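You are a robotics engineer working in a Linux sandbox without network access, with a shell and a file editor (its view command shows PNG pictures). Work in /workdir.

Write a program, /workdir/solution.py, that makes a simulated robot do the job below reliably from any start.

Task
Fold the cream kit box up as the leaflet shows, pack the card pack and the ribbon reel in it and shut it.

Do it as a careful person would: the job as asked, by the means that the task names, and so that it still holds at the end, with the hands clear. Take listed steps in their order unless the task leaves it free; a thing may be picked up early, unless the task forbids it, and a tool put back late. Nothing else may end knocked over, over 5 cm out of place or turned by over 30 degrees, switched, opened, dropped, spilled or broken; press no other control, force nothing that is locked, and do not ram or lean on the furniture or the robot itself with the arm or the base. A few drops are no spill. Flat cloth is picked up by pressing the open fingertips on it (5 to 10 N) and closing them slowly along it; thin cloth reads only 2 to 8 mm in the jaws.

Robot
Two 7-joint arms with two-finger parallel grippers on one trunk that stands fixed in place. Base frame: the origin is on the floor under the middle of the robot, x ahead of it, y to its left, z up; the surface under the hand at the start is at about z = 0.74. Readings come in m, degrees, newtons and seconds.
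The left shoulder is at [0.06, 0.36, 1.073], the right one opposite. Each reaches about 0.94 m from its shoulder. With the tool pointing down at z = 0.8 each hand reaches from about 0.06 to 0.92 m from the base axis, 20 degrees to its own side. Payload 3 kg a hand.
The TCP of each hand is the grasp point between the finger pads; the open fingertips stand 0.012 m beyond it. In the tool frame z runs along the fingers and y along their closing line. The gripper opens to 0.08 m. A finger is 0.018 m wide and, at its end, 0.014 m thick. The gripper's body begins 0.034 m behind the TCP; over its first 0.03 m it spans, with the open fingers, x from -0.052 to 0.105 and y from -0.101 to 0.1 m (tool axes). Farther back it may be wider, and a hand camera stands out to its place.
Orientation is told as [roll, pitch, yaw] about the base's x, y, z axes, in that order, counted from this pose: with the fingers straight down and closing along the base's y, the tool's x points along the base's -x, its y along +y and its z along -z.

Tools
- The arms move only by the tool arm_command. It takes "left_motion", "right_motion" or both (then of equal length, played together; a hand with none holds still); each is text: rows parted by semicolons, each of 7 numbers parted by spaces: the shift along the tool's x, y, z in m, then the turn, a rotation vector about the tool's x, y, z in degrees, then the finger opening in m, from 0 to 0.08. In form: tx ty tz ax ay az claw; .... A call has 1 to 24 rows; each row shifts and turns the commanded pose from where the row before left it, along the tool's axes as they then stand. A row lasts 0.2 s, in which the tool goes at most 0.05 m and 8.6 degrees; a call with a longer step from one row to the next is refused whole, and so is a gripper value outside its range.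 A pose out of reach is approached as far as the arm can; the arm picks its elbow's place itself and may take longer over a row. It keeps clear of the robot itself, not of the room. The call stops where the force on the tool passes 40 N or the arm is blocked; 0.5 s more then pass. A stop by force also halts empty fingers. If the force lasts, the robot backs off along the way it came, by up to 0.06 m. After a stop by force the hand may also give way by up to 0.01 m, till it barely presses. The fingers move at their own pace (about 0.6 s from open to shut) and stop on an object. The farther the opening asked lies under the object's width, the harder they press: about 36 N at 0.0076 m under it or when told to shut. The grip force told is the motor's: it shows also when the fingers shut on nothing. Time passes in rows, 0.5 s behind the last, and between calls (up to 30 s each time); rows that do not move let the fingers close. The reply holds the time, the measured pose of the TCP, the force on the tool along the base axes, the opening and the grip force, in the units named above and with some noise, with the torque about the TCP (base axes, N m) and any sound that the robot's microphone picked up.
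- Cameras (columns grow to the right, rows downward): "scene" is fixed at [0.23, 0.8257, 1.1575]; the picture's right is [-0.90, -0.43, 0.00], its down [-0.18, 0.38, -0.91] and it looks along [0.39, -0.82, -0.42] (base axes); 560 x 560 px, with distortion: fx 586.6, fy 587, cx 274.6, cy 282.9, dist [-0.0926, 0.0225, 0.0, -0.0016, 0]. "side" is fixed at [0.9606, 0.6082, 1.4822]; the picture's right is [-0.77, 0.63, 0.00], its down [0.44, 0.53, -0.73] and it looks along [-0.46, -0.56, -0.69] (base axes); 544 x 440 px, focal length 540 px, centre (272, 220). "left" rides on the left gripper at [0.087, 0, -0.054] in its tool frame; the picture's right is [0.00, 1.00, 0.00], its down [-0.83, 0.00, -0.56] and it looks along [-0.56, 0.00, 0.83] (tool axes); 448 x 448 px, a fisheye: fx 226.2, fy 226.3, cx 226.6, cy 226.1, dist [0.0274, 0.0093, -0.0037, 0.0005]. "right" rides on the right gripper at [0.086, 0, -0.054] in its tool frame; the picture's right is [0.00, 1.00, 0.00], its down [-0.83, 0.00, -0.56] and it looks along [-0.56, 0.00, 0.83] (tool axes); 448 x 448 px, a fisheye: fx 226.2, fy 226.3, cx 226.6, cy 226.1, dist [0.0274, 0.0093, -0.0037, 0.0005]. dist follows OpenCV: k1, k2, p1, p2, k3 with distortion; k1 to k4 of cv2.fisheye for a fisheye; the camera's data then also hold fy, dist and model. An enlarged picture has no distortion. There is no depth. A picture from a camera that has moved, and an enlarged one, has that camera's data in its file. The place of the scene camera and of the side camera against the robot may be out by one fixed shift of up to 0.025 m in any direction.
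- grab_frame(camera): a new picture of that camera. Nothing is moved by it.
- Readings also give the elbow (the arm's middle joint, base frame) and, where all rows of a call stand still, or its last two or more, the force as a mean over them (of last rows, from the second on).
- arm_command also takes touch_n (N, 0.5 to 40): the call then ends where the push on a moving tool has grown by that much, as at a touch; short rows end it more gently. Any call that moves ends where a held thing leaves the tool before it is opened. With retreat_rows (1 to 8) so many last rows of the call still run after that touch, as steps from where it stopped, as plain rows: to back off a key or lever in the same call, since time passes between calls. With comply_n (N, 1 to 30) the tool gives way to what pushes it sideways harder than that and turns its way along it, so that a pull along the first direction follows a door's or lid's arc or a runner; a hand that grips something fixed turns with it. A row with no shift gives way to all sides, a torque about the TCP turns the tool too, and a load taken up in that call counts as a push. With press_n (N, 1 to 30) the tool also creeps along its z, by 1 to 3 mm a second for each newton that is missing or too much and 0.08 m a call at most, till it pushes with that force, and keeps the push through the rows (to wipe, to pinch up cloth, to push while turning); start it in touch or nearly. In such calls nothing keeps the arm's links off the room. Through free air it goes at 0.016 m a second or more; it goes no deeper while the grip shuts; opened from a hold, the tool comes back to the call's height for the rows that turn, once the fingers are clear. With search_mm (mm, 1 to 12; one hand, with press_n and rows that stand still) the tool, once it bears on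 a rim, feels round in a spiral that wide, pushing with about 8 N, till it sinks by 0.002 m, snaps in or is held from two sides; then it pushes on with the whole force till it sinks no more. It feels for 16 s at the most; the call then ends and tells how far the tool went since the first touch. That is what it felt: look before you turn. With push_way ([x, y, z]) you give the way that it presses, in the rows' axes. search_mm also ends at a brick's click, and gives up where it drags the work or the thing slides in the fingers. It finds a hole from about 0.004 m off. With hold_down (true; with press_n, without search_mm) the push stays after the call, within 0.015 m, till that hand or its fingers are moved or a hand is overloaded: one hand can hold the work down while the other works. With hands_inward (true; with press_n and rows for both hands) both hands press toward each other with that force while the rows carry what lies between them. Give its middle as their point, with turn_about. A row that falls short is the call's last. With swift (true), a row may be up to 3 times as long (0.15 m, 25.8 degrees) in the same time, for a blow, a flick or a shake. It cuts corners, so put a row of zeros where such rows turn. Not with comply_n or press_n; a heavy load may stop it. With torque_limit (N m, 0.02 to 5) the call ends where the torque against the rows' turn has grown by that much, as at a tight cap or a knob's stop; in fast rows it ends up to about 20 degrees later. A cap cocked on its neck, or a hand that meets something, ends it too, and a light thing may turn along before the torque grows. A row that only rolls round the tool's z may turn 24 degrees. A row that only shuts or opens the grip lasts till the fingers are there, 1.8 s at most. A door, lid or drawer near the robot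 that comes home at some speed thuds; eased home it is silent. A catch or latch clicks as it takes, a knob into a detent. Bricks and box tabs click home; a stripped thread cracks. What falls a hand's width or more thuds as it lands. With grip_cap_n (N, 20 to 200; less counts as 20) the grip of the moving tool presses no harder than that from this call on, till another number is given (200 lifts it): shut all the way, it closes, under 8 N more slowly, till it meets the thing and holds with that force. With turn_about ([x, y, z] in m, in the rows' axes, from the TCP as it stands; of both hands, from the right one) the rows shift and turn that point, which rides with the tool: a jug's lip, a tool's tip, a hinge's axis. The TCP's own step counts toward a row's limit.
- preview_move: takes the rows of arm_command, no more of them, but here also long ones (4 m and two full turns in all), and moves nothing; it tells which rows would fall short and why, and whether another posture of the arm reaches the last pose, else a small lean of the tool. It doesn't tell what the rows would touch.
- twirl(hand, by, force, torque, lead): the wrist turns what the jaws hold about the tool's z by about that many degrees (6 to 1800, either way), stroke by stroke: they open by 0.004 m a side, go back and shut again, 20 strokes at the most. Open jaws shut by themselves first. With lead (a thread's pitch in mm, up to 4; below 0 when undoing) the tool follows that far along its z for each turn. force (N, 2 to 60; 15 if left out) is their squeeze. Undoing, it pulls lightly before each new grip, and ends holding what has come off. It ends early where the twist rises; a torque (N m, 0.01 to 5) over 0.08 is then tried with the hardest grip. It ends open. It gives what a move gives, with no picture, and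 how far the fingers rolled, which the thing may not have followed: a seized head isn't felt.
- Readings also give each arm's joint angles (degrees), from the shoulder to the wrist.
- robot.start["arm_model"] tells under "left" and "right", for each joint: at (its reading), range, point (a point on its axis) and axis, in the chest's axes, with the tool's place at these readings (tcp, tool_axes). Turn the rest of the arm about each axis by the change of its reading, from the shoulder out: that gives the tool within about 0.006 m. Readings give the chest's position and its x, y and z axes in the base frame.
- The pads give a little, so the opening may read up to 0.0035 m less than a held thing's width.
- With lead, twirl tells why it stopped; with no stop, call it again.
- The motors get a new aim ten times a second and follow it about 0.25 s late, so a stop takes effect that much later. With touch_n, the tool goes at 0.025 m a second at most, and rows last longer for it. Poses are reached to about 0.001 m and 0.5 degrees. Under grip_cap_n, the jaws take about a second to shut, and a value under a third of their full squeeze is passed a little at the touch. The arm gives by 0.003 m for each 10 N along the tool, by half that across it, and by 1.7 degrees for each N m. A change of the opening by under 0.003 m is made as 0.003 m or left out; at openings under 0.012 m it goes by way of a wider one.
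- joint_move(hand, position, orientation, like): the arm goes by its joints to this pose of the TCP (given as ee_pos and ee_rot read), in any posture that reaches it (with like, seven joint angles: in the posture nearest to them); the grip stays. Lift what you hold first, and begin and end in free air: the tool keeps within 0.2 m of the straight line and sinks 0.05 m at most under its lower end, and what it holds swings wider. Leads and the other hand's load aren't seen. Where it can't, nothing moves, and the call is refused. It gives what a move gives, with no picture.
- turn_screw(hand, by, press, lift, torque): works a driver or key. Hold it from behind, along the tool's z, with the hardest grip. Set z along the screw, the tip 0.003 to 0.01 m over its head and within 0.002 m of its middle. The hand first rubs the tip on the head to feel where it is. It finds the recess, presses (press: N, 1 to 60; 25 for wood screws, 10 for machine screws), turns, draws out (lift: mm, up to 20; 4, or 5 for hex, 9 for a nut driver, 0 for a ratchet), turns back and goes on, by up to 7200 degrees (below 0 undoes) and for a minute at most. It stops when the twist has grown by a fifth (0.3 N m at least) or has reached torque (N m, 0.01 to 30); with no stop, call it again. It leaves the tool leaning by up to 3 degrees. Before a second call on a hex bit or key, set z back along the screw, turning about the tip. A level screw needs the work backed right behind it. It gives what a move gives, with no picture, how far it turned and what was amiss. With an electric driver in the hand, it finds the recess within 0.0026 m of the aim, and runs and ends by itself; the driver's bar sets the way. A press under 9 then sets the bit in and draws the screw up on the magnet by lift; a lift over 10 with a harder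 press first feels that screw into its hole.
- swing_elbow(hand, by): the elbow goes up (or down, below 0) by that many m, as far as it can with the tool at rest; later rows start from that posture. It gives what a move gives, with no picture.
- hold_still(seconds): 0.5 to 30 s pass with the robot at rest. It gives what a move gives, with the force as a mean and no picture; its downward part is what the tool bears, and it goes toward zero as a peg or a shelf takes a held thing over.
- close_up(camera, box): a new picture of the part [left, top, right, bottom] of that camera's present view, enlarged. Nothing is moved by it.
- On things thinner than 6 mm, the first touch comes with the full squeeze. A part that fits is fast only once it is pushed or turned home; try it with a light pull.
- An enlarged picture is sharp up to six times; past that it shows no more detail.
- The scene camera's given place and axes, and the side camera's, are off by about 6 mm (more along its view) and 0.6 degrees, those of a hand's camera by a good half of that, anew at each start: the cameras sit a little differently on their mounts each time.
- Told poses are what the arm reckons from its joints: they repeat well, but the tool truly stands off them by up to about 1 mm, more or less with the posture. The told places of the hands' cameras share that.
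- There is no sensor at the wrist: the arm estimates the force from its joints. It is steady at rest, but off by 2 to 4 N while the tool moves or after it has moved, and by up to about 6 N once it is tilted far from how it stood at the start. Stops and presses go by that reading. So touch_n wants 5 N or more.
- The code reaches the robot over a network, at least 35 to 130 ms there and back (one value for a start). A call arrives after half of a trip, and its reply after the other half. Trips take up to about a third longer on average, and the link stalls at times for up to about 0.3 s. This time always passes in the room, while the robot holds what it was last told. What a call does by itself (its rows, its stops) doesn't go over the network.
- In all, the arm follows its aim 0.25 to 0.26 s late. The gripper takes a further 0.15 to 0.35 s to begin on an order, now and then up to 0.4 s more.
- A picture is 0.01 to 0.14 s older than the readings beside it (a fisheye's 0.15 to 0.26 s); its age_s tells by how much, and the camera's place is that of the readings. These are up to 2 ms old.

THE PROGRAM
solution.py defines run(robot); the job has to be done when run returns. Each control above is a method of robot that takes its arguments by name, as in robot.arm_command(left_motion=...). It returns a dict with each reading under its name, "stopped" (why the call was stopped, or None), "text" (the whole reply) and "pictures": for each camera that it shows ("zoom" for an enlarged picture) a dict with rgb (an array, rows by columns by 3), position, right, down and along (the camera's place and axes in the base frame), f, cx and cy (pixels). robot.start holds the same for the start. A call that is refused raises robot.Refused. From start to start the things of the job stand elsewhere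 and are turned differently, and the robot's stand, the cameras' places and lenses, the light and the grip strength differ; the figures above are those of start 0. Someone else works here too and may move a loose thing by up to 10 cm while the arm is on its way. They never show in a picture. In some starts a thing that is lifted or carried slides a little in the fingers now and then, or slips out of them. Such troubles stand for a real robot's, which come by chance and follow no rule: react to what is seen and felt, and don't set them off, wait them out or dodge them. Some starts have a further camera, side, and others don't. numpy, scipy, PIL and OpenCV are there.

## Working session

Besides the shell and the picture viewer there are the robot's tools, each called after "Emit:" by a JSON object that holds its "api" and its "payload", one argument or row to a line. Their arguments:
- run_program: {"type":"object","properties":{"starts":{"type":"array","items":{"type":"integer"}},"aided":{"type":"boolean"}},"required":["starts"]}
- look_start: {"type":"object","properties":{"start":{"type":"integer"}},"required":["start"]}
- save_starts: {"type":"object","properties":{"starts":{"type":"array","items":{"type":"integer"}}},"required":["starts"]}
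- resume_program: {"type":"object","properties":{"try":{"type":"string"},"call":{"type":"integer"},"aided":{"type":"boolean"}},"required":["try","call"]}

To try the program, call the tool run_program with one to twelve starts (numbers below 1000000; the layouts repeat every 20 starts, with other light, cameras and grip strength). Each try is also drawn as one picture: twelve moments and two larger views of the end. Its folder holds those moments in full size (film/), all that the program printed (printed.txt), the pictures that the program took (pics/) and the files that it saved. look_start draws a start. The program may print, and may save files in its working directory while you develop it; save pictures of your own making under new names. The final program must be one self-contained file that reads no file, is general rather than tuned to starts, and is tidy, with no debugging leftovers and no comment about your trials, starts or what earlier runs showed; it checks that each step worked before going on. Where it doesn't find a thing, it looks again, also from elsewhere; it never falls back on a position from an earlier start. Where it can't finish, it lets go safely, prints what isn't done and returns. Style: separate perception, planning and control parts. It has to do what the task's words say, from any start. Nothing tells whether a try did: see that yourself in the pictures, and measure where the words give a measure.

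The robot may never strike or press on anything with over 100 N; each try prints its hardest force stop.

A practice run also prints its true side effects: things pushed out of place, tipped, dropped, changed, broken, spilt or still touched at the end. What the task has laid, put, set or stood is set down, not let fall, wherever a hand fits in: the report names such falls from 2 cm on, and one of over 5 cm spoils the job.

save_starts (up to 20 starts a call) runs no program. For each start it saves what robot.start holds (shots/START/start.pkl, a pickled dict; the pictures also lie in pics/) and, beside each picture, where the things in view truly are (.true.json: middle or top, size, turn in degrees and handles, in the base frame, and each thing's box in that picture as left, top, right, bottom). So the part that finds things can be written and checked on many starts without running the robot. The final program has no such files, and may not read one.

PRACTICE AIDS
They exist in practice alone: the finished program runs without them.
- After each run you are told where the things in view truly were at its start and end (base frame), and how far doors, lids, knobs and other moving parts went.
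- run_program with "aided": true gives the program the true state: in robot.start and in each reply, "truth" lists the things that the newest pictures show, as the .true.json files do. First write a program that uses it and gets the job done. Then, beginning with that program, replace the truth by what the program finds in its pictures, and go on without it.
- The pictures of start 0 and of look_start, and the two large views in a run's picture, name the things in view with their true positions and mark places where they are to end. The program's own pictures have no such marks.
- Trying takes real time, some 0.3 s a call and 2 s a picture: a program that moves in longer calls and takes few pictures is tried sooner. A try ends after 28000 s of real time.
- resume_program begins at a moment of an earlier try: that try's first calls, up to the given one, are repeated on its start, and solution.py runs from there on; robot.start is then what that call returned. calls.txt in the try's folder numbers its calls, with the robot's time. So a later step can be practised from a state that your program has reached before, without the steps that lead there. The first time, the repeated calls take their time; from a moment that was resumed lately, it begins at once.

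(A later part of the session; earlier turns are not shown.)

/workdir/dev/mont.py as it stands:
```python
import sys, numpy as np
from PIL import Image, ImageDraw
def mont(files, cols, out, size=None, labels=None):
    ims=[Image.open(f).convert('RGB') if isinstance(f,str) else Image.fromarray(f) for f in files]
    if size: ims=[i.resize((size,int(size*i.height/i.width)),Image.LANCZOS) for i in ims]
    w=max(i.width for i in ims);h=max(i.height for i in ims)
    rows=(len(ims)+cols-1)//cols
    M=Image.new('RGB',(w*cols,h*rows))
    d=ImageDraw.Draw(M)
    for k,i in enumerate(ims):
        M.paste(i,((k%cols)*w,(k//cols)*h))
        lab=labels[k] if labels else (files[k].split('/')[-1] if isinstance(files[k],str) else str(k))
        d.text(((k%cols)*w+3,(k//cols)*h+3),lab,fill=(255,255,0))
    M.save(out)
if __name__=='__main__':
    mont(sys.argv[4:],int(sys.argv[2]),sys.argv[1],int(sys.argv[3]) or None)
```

```bash
cd /workdir; ls; ls dev; wc -l dev/*.py; cat dev/lib.py
```

```text
dev
pics
runs
shots
solution.py
start0
clear.py
dry.py
e1.py
e10.py
e11.py
e12.py
e2.py
e3.py
e4.py
e5.py
e6.py
e7.py
e8.py
e9.py
last.sh
lib.py
m.png
m2.png
m_left.png
m_right.png
m_scene.png
mk.sh
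model.py
mont.py
opt.py
prim.py
st.py
truth.py
util.py
   89 dev/clear.py
   54 dev/dry.py
   24 dev/e1.py
    3 dev/e10.py
    6 dev/e11.py
    6 dev/e12.py
   26 dev/e2.py
   30 dev/e3.py
   21 dev/e4.py
   30 dev/e5.py
   27 dev/e6.py
   43 dev/e7.py
   27 dev/e8.py
   17 dev/e9.py
  113 dev/lib.py
   89 dev/model.py
   16 dev/mont.py
   37 dev/opt.py
  140 dev/prim.py
   64 dev/st.py
   13 dev/truth.py
    8 dev/util.py
  883 total
import numpy as np, json, pickle
import cv2
from scipy.spatial.transform import Rotation as Rot
from PIL import Image
np.set_printoptions(precision=1, suppress=True, linewidth=200)
DOWN=np.diag([-1.0,1.0,-1.0])
def log(*a):
    with open('log.txt','a') as f: print(*a,file=f)
def rx(a): return Rot.from_euler('x',a,degrees=True).as_matrix()
def ry(a): return Rot.from_euler('y',a,degrees=True).as_matrix()
def rz(a): return Rot.from_euler('z',a,degrees=True).as_matrix()
def rpy(r): return Rot.from_euler('xyz',r,degrees=True).as_matrix()@DOWN
def V(*a): return np.array(a,float)

def project(pic,P):
    d=np.asarray(P,float)-np.asarray(pic['position'])
    x,y,z=d@np.asarray(pic['right']),d@np.asarray(pic['down']),d@np.asarray(pic['along'])
    k=pic.get('dist'); m=pic.get('model')
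    if m=='fisheye':
        r=np.hypot(x,y)+1e-12; th=np.arctan2(r,z); t2=th*th
        s=th*(1+t2*(k[0]+t2*(k[1]+t2*(k[2]+t2*k[3]))))/r
        u,v=x*s,y*s
    else:
        u,v=x/z,y/z
        if k is not None:
            r2=u*u+v*v; g=1+r2*(k[0]+r2*(k[1]+r2*k[4]))
            u,v=u*g+2*k[2]*u*v+k[3]*(r2+2*u*u),v*g+k[2]*(r2+2*v*v)+2*k[3]*u*v
    return np.stack([pic['f']*u+pic['cx'],pic.get('fy',pic['f'])*v+pic['cy']],-1)

CAMS={'scene': {'position': [0.2848, 0.6844, 1.2127], 'right': [-0.9326, -0.361, 0.0], 'down': [-0.1733, 0.4478, -0.8772], 'along': [0.3167, -0.818, -0.4801], 'f': 549.1, 'cx': 274.6, 'cy': 282.9, 'fy': 549.5, 'dist': [-0.0926, 0.0225, 0.0, -0.0016, 0], 'model': 'radial'}, 'side': {'position': [0.7597, -0.496, 1.494], 'right': [0.9059, 0.4235, 0.0], 'down': [0.3399, -0.7271, -0.5964], 'along': [-0.2526, 0.5403, -0.8027], 'f': 508.5, 'cx': 272.0, 'cy': 220.0}}
class Rig:
    def __init__(s,robot):
        s.robot=robot; s.r=robot.start; s.cmd={}; s.gap={}
        for h in ('left','right'):
            s.sync(h); s.gap[h]=min(0.08,round(s.r[h+'_finger_gap'],3))
            if s.gap[h]<0.002: s.gap[h]=0
        s.c=np.zeros(3); s.B=np.eye(3); s.T={}; s.n=0
        s.note(s.r)
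    def note(s,r):
        for t in r.get('truth',[]): s.T[t['name'].replace('cream kit box ','')]=dict(t,t=r.get('t'))
    def meas(s,h): return V(*s.r[h+'_ee_pos']),rpy(s.r[h+'_ee_rot'])
    def sync(s,h): s.cmd[h]=s.meas(h)
    def setbox(s):
        T=s.T; c=V(*T['cream kit box']['centre'])
        yaw=T['cream kit box']['yaw']
        if 'lid' in T and 'back wall' in T and abs(T['back wall']['now'])<30:
            d=V(*T['lid']['pivot'])-c; 
            if 'lid flap' in T and abs(T['lid']['now'])<30: d=V(*T['lid flap']['pivot'])-c
            yaw=np.degrees(np.arctan2(d[1],d[0]))-90
        s.c=V(c[0],c[1],0.74); s.B=rz(yaw); s.yaw=yaw
    def P(s,tip,R,off=(0,0,12)):
        """box-frame mm position of the tool point off (mm, tool axes) -> world TCP pose"""
        Rw=s.B@R
        return s.c+s.B@V(*tip)/1000-Rw@V(*off)/1000,Rw
    def where(s,h,off=(0,0,12)):
        p,R=s.meas(h); return s.B.T@(p+R@V(*off)/1000-s.c)*1000
    def go(s,left=None,right=None,step=0.04,turn=8.0,tail=0,**kw):
        """paths: lists of (pos,R[,gap]); equal length if both"""
        paths={h:([p] if isinstance(p,tuple) else p) for h,p in (('left',left),('right',right)) if p is not None}
        n=len(next(iter(paths.values()))); s.last=list(paths)
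        cur={h:s.cmd[h] for h in paths}; rows={h:[] for h in paths}; poses={h:[] for h in paths}
        gap=dict(s.gap)
        for i in range(n):
            k=1
            for h,p in paths.items():
                k=max(k,int(np.ceil(np.linalg.norm(p[i][0]-cur[h][0])/step-1e-6)),int(np.ceil(np.degrees(Rot.from_matrix(cur[h][1].T@p[i][1]).magnitude())/turn-1e-6)))
            for h,p in paths.items():
                p0,R0=cur[h]; w=Rot.from_matrix(R0.T@p[i][1]).as_rotvec(); a,A=p0,R0
                g0=gap[h]
                if len(p[i])>2: gap[h]=p[i][2]
                for j in range(1,k+1):
                    b=p0+(p[i][0]-p0)*j/k; Bm=R0@Rot.from_rotvec(w*j/k).as_matrix()
                    rows[h].append(list(A.T@(b-a))+list(np.degrees(w/k))+[gap[h]]); poses[h].append((b,Bm)); a,A=b,Bm
                cur[h]=(a,A)
        for h in paths:
            for _ in range(tail): rows[h].append([0]*6+[gap[h]]); poses[h].append(cur[h])
        m=len(next(iter(rows.values())))
        for i in range(0,m,24):
            a={h+'_motion':';'.join(' '.join(f'{v:.6f}' for v in r) for r in rows[h][i:i+24]) for h in paths}
            s.r=s.robot.arm_command(**a,**kw); s.note(s.r); s.n+=1
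            for h in paths: s.cmd[h]=poses[h][min(m,i+24)-1]; s.gap[h]=rows[h][min(m,i+24)-1][6]
            extra=[l for l in s.r['text'].split('\n') if not l.startswith(('t:','left_','right_','chest','left joints','right joints','stops so far'))]
            if extra and not s.r['stopped']: log('   !',' / '.join(extra)[-130:])
            if s.r['stopped'] and 'touch_n' not in kw and 'left the tool' not in s.r['stopped'] or 'out of reach' in s.r['text']:
                log('ABORT',s.r['stopped'],s.r['left_joint angles'],s.r['right_joint angles']); s.show('abort',hands=['left','right']); s.snap('scene',(0,0,100),0.25); s.snap('side',(0,0,100),0.25); raise SystemExit
            if s.r['stopped'] or 'press_n' in kw or 'out of reach' in s.r['text']:
                for h in paths: s.sync(h)
                if s.r['stopped']: log('   stopped',s.r['stopped'][:70]); return False
        return True
    def rest(s,h):
        s.go(**{h:s.cmd[h]},tail=1); s.sync(h)
    def hold(s,h,tip,R,n=15,gap=0.0):
        s.go(**{h:g_(s,tip,R,10)+(gap,)},tail=1); s.sync(h)
        s.go(**{h:g_(s,tip,R,1.5)},step=0.005)
        s.go(**{h:[s.cmd[h]]*6},press_n=n,hold_down=True,push_way=list(s.cmd[h][1].T@V(0,0,-1)))
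    def show(s,tag,parts=(),hands=None):
        o=f"{tag:10s} #{s.n} t={s.r['t']:.0f}"
        for h in hands or s.last:
            p,R=s.meas(h)
            o+=f" {h[0].upper()} {s.where(h)} e{s.B.T@(p-s.cmd[h][0])*1000} F{s.B.T@V(*s.r[h+'_ft_force'])}"
        b=s.T.get('cream kit box')
        if b: o+=" box%s y%d t%d"%(np.round(s.B.T@(V(*b['centre'])-s.c)*1000).astype(int),b['yaw'],b['tilt'])
        for n in parts:
            if n in s.T: o+=f" | {n}={s.T[n]['now']}"+('' if s.T[n]['t']==s.r['t'] else '(old)')
        log(o)
    def snap(s,cam='scene',centre=(0,0,20),half=0.12):
        pic=CAMS[cam]
        c=s.c+s.B@V(*centre)/1000
        u=project(pic,c); w=pic['f']*half/np.linalg.norm(c-np.asarray(pic['position']))
        r=s.robot.close_up(camera=cam,box=[int(u[0]-w),int(u[1]-w),int(u[0]+w),int(u[1]+w)]); s.n+=1
        return r

def g_(s,tip,R,dz): return s.P(V(*tip)+V(0,0,dz),R)
```

```bash
cd /workdir; cat dev/prim.py
```

```text
UP=V(0,0,1)
def rot(axis,a): return Rot.from_rotvec(np.asarray(axis,float)*np.radians(a)).as_matrix()
def force(g,h): return g.B.T@V(*g.r[h+'_ft_force'])
def angles(g,names): return ' '.join(f"{n}={g.T[n]['now']}"+('' if g.T[n]['t']==g.r['t'] else '*') for n in names if n in g.T)
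def boxnow(g):
    b=g.T['cream kit box']; return "box%s y%d t%d"%(np.round(g.B.T@(V(*b['centre'])-g.c)*1000).astype(int)[:2],b['yaw'],b['tilt'])
def bear(g,h,n,F0):
    way=list(g.cmd[h][1].T@V(0,0,-1)); p,Rw=g.cmd[h]
    sh=V(0.06,0.36 if h=='left' else -0.36,p[2])-p; sh*=0.0035*n/28/np.linalg.norm(sh)
    q=p+V(0,0,-0.002-0.00025*n)+sh*0.7
    g.go(**{h:(q,Rw)},step=0.003,tail=2); log('   pre',force(g,h)-F0)
    g.go(**{h:[(q+sh*0.3*min(1,k/3),Rw) for k in range(6)]},press_n=n,hold_down=True,push_way=way)
def hold(g,h,tip,R,n=28,gap=0.08):
    low=9*abs(R[2,0])+(gap*500+14)*abs(R[2,1]); tip=V(tip[0],tip[1],(tip[2] if len(tip)>2 else 3)+low)
    g.go(**{h:[g.P(tip+V(0,0,15),R)+(gap,)]})
    g.go(**{h:g.P(tip+V(0,0,2),R)},step=0.007,tail=2); F0=force(g,h); bear(g,h,n,F0)
    log(f'hold {h} {g.where(h)} F{force(g,h)-F0} tare{F0}',boxnow(g))
def release(g,h,dz=70):
    g.sync(h); p,R=g.cmd[h]; g.go(**{h:[(p+V(0,0,0.012),R),(p+V(0,0,dz/1000),R)]},tail=1); g.sync(h)
def ear(g,h,sx,sy,tops=(165,),lean=4,w=15,rho=40,tilt=4,dwell=8):
    name=('left ' if sx<0 else 'right ')+('front' if sy<0 else 'back')+' ear'; side=('left' if sx<0 else 'right')+' side'
    L=ry(sx*lean)
    def B(al,ww=w,back=0):
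        t=np.radians(al); rad=V(-sx*np.sin(t),sy*np.cos(t),0); nrm=V(-sx*np.cos(t),-sy*np.sin(t),0)
        yaw=np.degrees(np.arctan2(nrm[1],nrm[0]))
        R=L@rot(np.cross(nrm,UP),tilt)@rz(yaw)@DOWN
        return g.P(V(sx*86.5,sy*63.3,1.5)+L@(rad*rho-nrm*(1.5+back)+UP*ww),R,(-9,0,12))+(0.0,)
    def show(tag): log(f"{tag:7s} #{g.n} F{force(g,h)} {angles(g,[name,side])} {boxnow(g)}")
    log('--- ear',name)
    g.go(**{h:g.P((0,110*sy,100),rz(-90*sy)@DOWN)+(0.0,)})
    g.go(**{h:[B(-26,75,12),B(-26,w+3,12)]},step=0.02); show('0')
    g.go(**{h:[B(a) for a in np.linspace(-22,90,15)]})
    a0=90
    for t in tops:
        g.go(**{h:[B(a) for a in np.linspace(a0,t,8)]},tail=2); wait(g,dwell); show(f'{t}')
        g.go(**{h:[B(a) for a in np.linspace(t,45,8)]},tail=2); show('rel'); a0=45
    g.go(**{h:B(45,85)})

def pinch_hold(g,h,tip,R,n=25):
    tip=V(*tip); sx=np.sign(tip[0])
    g.go(**{h:g.P(tip+V(15*sx,0,70),R)+(0.05,)},tail=3)
    g.go(**{h:[g.P(tip+V(15*sx,0,2),R),g.P(tip+V(0,0,2),R)]},tail=2); F0=force(g,h); log('around',boxnow(g),short(g))
    g.go(**{h:g.cmd[h]+(0.0,)},tail=5); log('pinched',g.r[h+'_finger_gap'],force(g,h)-F0,boxnow(g))
    g.cmd[h]=(g.cmd[h][0]+V(0,0,0.002),g.cmd[h][1]); g.sync(h); bear(g,h,n,F0)
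    log(f'hold {h} {g.where(h)} F{force(g,h)-F0} tare{F0}',boxnow(g),angles(g,['left side','right side']))
def chain(a1,a2,a3,s):
    """point of the inner wall's mid plane, its direction and its outer normal, in (Y,z)"""
    d=lambda a:V(-np.cos(np.radians(a)),np.sin(np.radians(a)))
    t=a1+a2+a3
    return V(-66.5,1.5)+53*d(a1)+7*d(a1+a2)+s*d(t),d(t),d(t-90)
FR=['front wall','wall top','inner wall','left side','right side','left front ear','right front ear']
def short(g,names=FR): return ' '.join(''.join(w[0] for w in n.split())+'='+(str(g.T[n]['now'])+('' if g.T[n]['t']==g.r['t'] else '*') if n in g.T else '?') for n in names)
class Panel:
    """closed fingers, outer face toward the hinge"""
    def __init__(s,g,h,name,hinge,out,yaw,r,watch=(),lean=0):
        s.g,s.h,s.r=g,h,r; s.o=V(*hinge,0); s.out=V(*out,0); s.watch=[name,*watch]; s.name=name
        R0=rot(s.out,lean)@rz(yaw)@DOWN; s.off=(0,-14*np.sign(R0[:,1]@s.out),12) if abs(R0[:,1]@s.out)>0.5 else (-9*np.sign(R0[:,0]@s.out),0,12); s.low=9*abs(np.sin(np.radians(lean))); s.R0=R0; s.tilt=-2
    def pose(s,u,z,t=None): return s.g.P(s.o+s.out*u+UP*(z+s.low),rot(np.cross(UP,s.out),s.tilt if t is None else t)@s.R0,s.off)+(0.0,)
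    def go(s,pts,**kw): return s.g.go(**{s.h:[s.pose(*p) for p in pts]},**kw)
    def state(s):
        w=s.g.where(s.h,s.off)-s.o; F=force(s.g,s.h); return V(w@s.out,w[2]-s.low),V(F@s.out,F[2])
    def show(s,tag):
        w,F=s.state(); log(f"{tag:6s} #{s.g.n} uz={w} F{F} {short(s.g,s.watch)} {boxnow(s.g)}")
    def arc(s,th,r):
        t=np.radians(th); return V(r*np.cos(t)+1.5*np.sin(t),1.5+r*np.sin(t)-1.5*np.cos(t))
    def bite(s,N=14,stops=(8,17,30,50),above=70,keep=False):
        r=s.r; log('--- bite',s.name)
        s.go([(r+7,above)],tail=2); s.go([(r+7,10)],tail=2); w0,F0=s.state()
        c=V(r-4,-1.0); s.go([(r+6,-0.5),c],step=0.004,tail=2)
        for i in range(3):
            w,F=s.state(); miss=N-(F-F0)[0]
            if miss<2 or not hasattr(s.g.robot,'twirl'): break
            c=c-V(min(miss*0.36,4),0); s.go([c],tail=2)
        s.show('in'); w,F=s.state(); o=V(w[0]-r,0); d=c-o-s.arc(0,r); pre=-d[0]; t0=0; dz=d[1]
        for t1 in stops:
            s.go([o+s.arc(t,r)-pre*V(np.cos(np.radians(t)),0.8*np.sin(np.radians(t)))+V(0,dz) for t in np.linspace(t0,t1,5)[1:]],tail=2); s.show(f'up{t1}'); t0=t1
            w,F=s.state(); t=np.radians(t1); pre+=np.clip((N*(1-max(0,t1-20)/90)-(F-F0)@V(np.cos(t),np.sin(t)))*0.3,-2.5,2.5)
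        if not keep: s.go([(r+7,w[1]+4)],step=0.01,tail=1); s.show('rel')
    def sweep(s,top=155,above=None,rr=None,dwell=10,tilt=0):
        r=s.r; rr=rr or r-11; log('--- sweep',s.name); s.tilt=tilt; z0=4+18*np.sin(np.radians(tilt))
        if above: s.go([(r+7,above)],tail=2)
        s.go([(r+7,15),(r+5,z0)],step=0.02)
        s.go([np.maximum(s.arc(t,r)-V(0,max(0,9-(t-10)*0.1)),V(-99,z0-1)) for t in range(14,61,4)]+[(r*0.28,rr),(1.5,rr)],step=0.01,tail=2); s.show('90')
        s.go([s.arc(t,rr) for t in np.linspace(90,top,8)],step=0.01,tail=2); wait(s.g,dwell); s.show(f'o{top}')
        s.go([s.arc(t,rr) for t in np.linspace(top,90,6)]+[(r-10,rr)],step=0.02,tail=2); s.show('rel')
        s.go([(r-10,90)])

def wait(g,t):
    if t: g.r=g.robot.hold_still(seconds=t); g.note(g.r); g.n+=1
def nudge(g,h,sx,Y,R,to=86.5):
    side=('left' if sx<0 else 'right')+' side'
    off=(0,-14*sx*np.sign(R[0,1]),12); P=lambda X,z:g.P((sx*X,Y,z),R,off)+(0.0,)
    g.go(**{h:[P(108,80),P(108,42),P(to,42)]},step=0.02,tail=2); log('nudge',short(g,[side]),force(g,h),boxnow(g))
    g.go(**{h:[P(104,42),P(104,90)]},step=0.02,tail=1); log('nudged',short(g,[side]))
def keys(g,h,K,pose,n=5,**kw):
    K=[V(*k) for k in K]
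    for a,b in zip(K[:-1],K[1:]):
        g.go(**{h:[pose(*(a+(b-a)*u)) for u in np.linspace(0,1,n+1)[1:]]},tail=2,**kw)
        log(f"{str(b[:3].astype(int)):11s}#{g.n} F{force(g,h)} gap{g.r[h+'_finger_gap']*1000:.0f} {short(g)} {boxnow(g)}")
def scoop(g,X=52):
    def pose(a1,a2,a3,s,lean):
        p,d,n=chain(a1,a2,a3,s); c=p+n*1.5
        return g.P((X,c[0],max(c[1],11)),rx(lean)@DOWN,(0,-40,12))+(0.08,)
    R=rx(38)@DOWN; Q=lambda Y,z:g.P((X,Y,z),R,(0,-40,12))+(0.08,)
    g.go(right=Q(-195,70),tail=3); g.go(right=[Q(-195,13),Q(-165,11)],step=0.02,tail=1); log('under',short(g))
    keys(g,'right',[(0,0,15,38,38),(0,8,30,18,38),(14,12,32,17,38),(35,12,32,17,38),(62,12,32,18,34),(86,14,32,20,25)],pose)
    wait(g,6); log('waited',short(g))
    K=[V(86,14,32,20,25),V(35,10,22,20,25)]
    keys(g,'right',K,pose)
    g.go(right=g.P((X,-150,130),rx(25)@DOWN,(0,-40,12)),tail=1); log('scooped',g.n,short(g))

def tuck(g,X=0,gap=34):
    def pose(a1,a2,a3,s,lean):
        p,d,n=chain(a1,a2,a3,s); c=p+n*1.5
        return g.P((X,c[0],c[1]),rx(lean)@DOWN,(0,gap/2+14,12))+(gap/1000,)
    def jaw(z,w): return g.P((X,-70,z),DOWN,(0,-w/2,12))+(w/1000,)
    def show(tag): log(f"{tag:9s}#{g.n} F{force(g,'right')} z{g.where('right')[2]:.1f} gap{g.r['right_finger_gap']*1000:.1f} {g.r['right_gripper_force']} {short(g)} {boxnow(g)}", g.r['text'].split('sound')[-1][:60] if 'sound' in g.r['text'] else '')
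    g.go(right=g.P((X,-185,125),rx(30)@DOWN)+(gap/1000,),tail=3)
    g.go(right=pose(30,5,15,36,30),tail=1)
    keys(g,'right',[(30,5,15,44,30),(60,9,33,44,30),(84,11,40,43,24),(86,18,62,39,10)],pose)
    for z in (60,50,40,30,19):
        g.go(right=jaw(z,gap),step=0.006,tail=2); show(f'z{z}')
    for w in (26,18,12):
        g.go(right=[jaw(19,w)],step=0.002,tail=4); show(f'w{w}')
    seat(g,X)
def seat(g,X=0):
    def jaw(z,w): return g.P((X,-68.5,z),DOWN,(0,-w/2,12))+(w/1000,)
    def show(tag): log(f"{tag:6s}#{g.n} F{force(g,'right')} z{g.where('right')[2]:.1f} gap{g.r['right_finger_gap']*1000:.1f} {g.r['right_gripper_force']} {short(g,FR[:3])} {boxnow(g)}", g.r.get('heard',''))
    g.go(right=jaw(17,9.6),tail=5); show('w9.6')
    for z in (10,5,1,-2,-4):
        while not g.go(right=[jaw(z,9.6)],step=0.002,tail=2): pass
        show(f'z{z}')
        if force(g,'right')[2]>28: break
    wait(g,5); show('wait')
    g.go(right=[g.cmd['right']+(0.03,)],tail=4); show('open'); wait(g,6); show('wait')
    g.go(right=[jaw(80,9)[:2]],tail=2); show('up')
def to_lid(g):
    g.sync('left'); g.go(left=g.cmd['left']+(0.04,),tail=4); release(g,'left',70); log('unpinched',short(g),boxnow(g))
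    RL=rx(-30)@rz(90)@DOWN
    g.go(left=g.P((0,145,100),RL)+(0.08,),tail=2); hold(g,'left',(0,145),RL,30); g.setbox()
```

```bash
cd /workdir; cat dev/st.py; cat dev/e11.py; cat dev/e12.py; cat dev/mk.sh; cat dev/last.sh
```

```text
YH,YW=40,-30
def sides(g):
    RL=rx(-37)@rz(90)@DOWN
    g.go(left=g.P((0,140,120),RL)+(0.08,),right=g.P((0,-200,160),DOWN)+(0.0,))
    hold(g,'left',(0,YH),RL,30); g.show('h1'); g.setbox()
    Panel(g,'right','wall top',(0,-121),(0,-1),0,56.5,watch=['front wall','inner wall']).bite(N=15,stops=(10,22,36,55,72)); g.setbox(); g.show('chain')
    for sx,name in ((1,'right side'),(-1,'left side')):
        g.go(right=g.P((0,-150,90),rz(90)@DOWN))
        f=Panel(g,'right',name,(sx*86.5,YW),(sx,0),90,53); g.go(right=g.P((sx*160,-100,80),f.R0)); f.bite(N=13,above=50)
        g.go(right=g.P((sx*160,-100,80),f.R0)); g.setbox(); g.show(name)
    release(g,'left',20); g.setbox()
    hold(g,'left',(0,155),RL,30); g.show('h3'); g.setbox()
    Panel(g,'right','left side',(-86.5,30),(-1,0),90,53,watch=['left front ear']).sweep(153,70); g.show('sweepL')
    g.setbox()
    Panel(g,'right','right side',(86.5,30),(1,0),90,53,watch=['right front ear']).sweep(153,90); g.show('sweepR')
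    g.setbox()
def ears(g):
    for sx in (1,-1):
        ear(g,'right',sx,-1,(148,)); g.setbox(); g.show('ear')
    g.go(right=g.P((0,-108,100),rz(90)@DOWN)+(0.08,),tail=3)
    hold(g,'right',(0,-108),rx(17)@rz(90)@DOWN,25); g.setbox(); g.show('h4')
    release(g,'left',100); g.go(left=g.P((0,160,110),DOWN))
    for sx in (1,-1):
        ear(g,'left',sx,1,(146,)); g.setbox(); g.show('ear')
        if sx>0: g.go(left=g.P((90,50,100),rz(-90)@DOWN)); nudge(g,'left',1,40,rz(-90)@DOWN); g.go(left=g.P((0,110,100),rz(-90)@DOWN))
def front(g,sx=1,yaw=90):
    g.go(left=[g.P((-40*sx,90,110),DOWN),g.P((-86*sx,60,110),rx(-20)@rz(90)@DOWN)])
    pinch_hold(g,'left',(-86.5*sx,35,36),rx(-31)@rz(90)@DOWN); g.setbox(); g.show('pinch')
    release(g,'right',70); g.setbox(); log(boxnow(g),force(g,'left'))
    g.setbox(); g.show('ready')

LD=['back wall','lid','lid flap','left lid wing','right lid wing']
def wings(g):
    release(g,'left',100); g.go(left=g.P((120,260,130),DOWN)+(0.0,)); g.setbox()
    RR=ry(-14)@DOWN
    g.go(right=[g.P((-30,-40,170),DOWN)+(0.06,),g.P((-55,165,130),RR)]); hold(g,'right',(-55,165),RR,28,0.06); g.setbox(); g.show('h5')
    f=Panel(g,'left','right lid wing',(82,208),(1,0),0,44.5,watch=['lid'],lean=-5)
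    f.bite(N=10,above=70); g.setbox(); f.sweep(146,tilt=16); g.setbox(); g.show('far wing')
    g.go(left=g.P((130,220,120),rz(-180)@DOWN)+(0.06,)); release(g,'right',90); g.go(right=g.P((-140,200,100),DOWN)+(0.0,))
    RL=ry(12)@rz(-180)@DOWN
    g.go(left=g.P((40,190,110),RL)); hold(g,'left',(40,190),RL,28,0.06); g.setbox(); g.show('h6')
    f=Panel(g,'right','left lid wing',(-82,188),(-1,0),0,44.5,watch=['lid'],lean=0)
    f.bite(N=10,above=70); g.setbox(); f.sweep(146,tilt=16); g.setbox(); g.show('near wing')
    release(g,'left',100); g.go(left=g.P((35,310,110),rz(-90)@DOWN)+(0.0,))
    RR=ry(-8)@rx(9)@rz(90)@DOWN; g.go(right=g.P((-15,148,120),RR)+(0.04,)); hold(g,'right',(-15,148),RR,28,0.04); g.setbox(); g.show('h7')
    f=Panel(g,'left','lid flap',(45,242.7),(0,1),-90,44.3,watch=['lid'],lean=8); f.bite(N=13,above=80); g.setbox(); f.sweep(157,tilt=20); g.setbox(); g.show('flap')
def lidpt(b,l,s,n=1.5):
    d=lambda a:V(np.cos(np.radians(a)),np.sin(np.radians(a)))
    return V(66.5,1.5)+53.1*d(b)+s*d(b+l)+n*d(b+l-90)
def anchor_front(g):
    RR=rx(28)@rz(90)@DOWN
    g.go(right=g.P((0,-56,110),RR)+(0.08,),tail=2); hold(g,'right',(0,-56,56),RR,25); g.setbox(); g.show('h7')
def lkeys(g,K,X=0,yaw=-90,n=5):
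    def pose(b,l,s,lean):
        c=lidpt(b,l,s); return g.P((X,c[0],c[1]),rx(-lean)@rz(yaw)@DOWN,(9*(1 if yaw>0 else -1),0,12))+(0.0,)
    K=[V(*k) for k in K]
    for a,b in zip(K[:-1],K[1:]):
        g.go(left=[pose(*(a+(b-a)*u)) for u in np.linspace(0,1,n+1)[1:]],tail=2)
        log(f"{str(b[:3].astype(int)):11s}#{g.n} F{force(g,'left')} {short(g,LD)} {boxnow(g)}")
def backwall(g):
    release(g,'right',110); anchor_front(g)
    f=Panel(g,'left','back wall',(0,66.5),(0,1),-90,177.7,watch=['lid','lid flap']); f.bite(N=7,stops=(3,8,14),above=90,keep=True)
    lkeys(g,[(14,0,124,0),(24,0,118,32),(45,0,100,32),(70,0,85,20),(89,4,80,12)]); wait(g,8); g.show('back')
    lkeys(g,[(89,4,80,12),(40,0,100,35)]); g.go(left=g.P((0,300,110),rx(-20)@rz(-90)@DOWN),tail=1); log(short(g,LD))
def run(robot):
    g=Rig(robot); g.setbox()
    sides(g); ears(g); front(g)
    scoop(g); g.setbox(); g.show('scoop'); to_lid(g); tuck(g); g.show('tuck')
    g.go(right=g.P((0,-200,150),DOWN))
    g.snap('scene',(0,0,40),0.14); g.snap('side',(0,0,40),0.14)
def run(robot):
    g=Rig(robot); g.setbox(); g.n=136
    if g.r['t']<1: sides(g); ears(g); front(g); scoop(g); to_lid(g); tuck(g); g.show('pre')
    else: seat(g)
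    wings(g); backwall(g); g.show('end')
    g.snap('scene',(0,60,60),0.2); g.snap('side',(0,60,60),0.2)
#!/bin/bash
cat /workdir/dev/lib.py /workdir/dev/prim.py /workdir/dev/st.py "$@" > /workdir/solution.py
#!/bin/bash
cd /workdir; d=$(ls -d runs/* | sort -V | tail -1); echo $d; cat $d/log.txt; tail -n 12 $d/printed.txt | cut -c1-300; ls $d/pics/*_zoom.png >/dev/null 2>&1 && python3 dev/mont.py dev/m.png ${1:-4} ${2:-450} $d/pics/*_zoom.png
```

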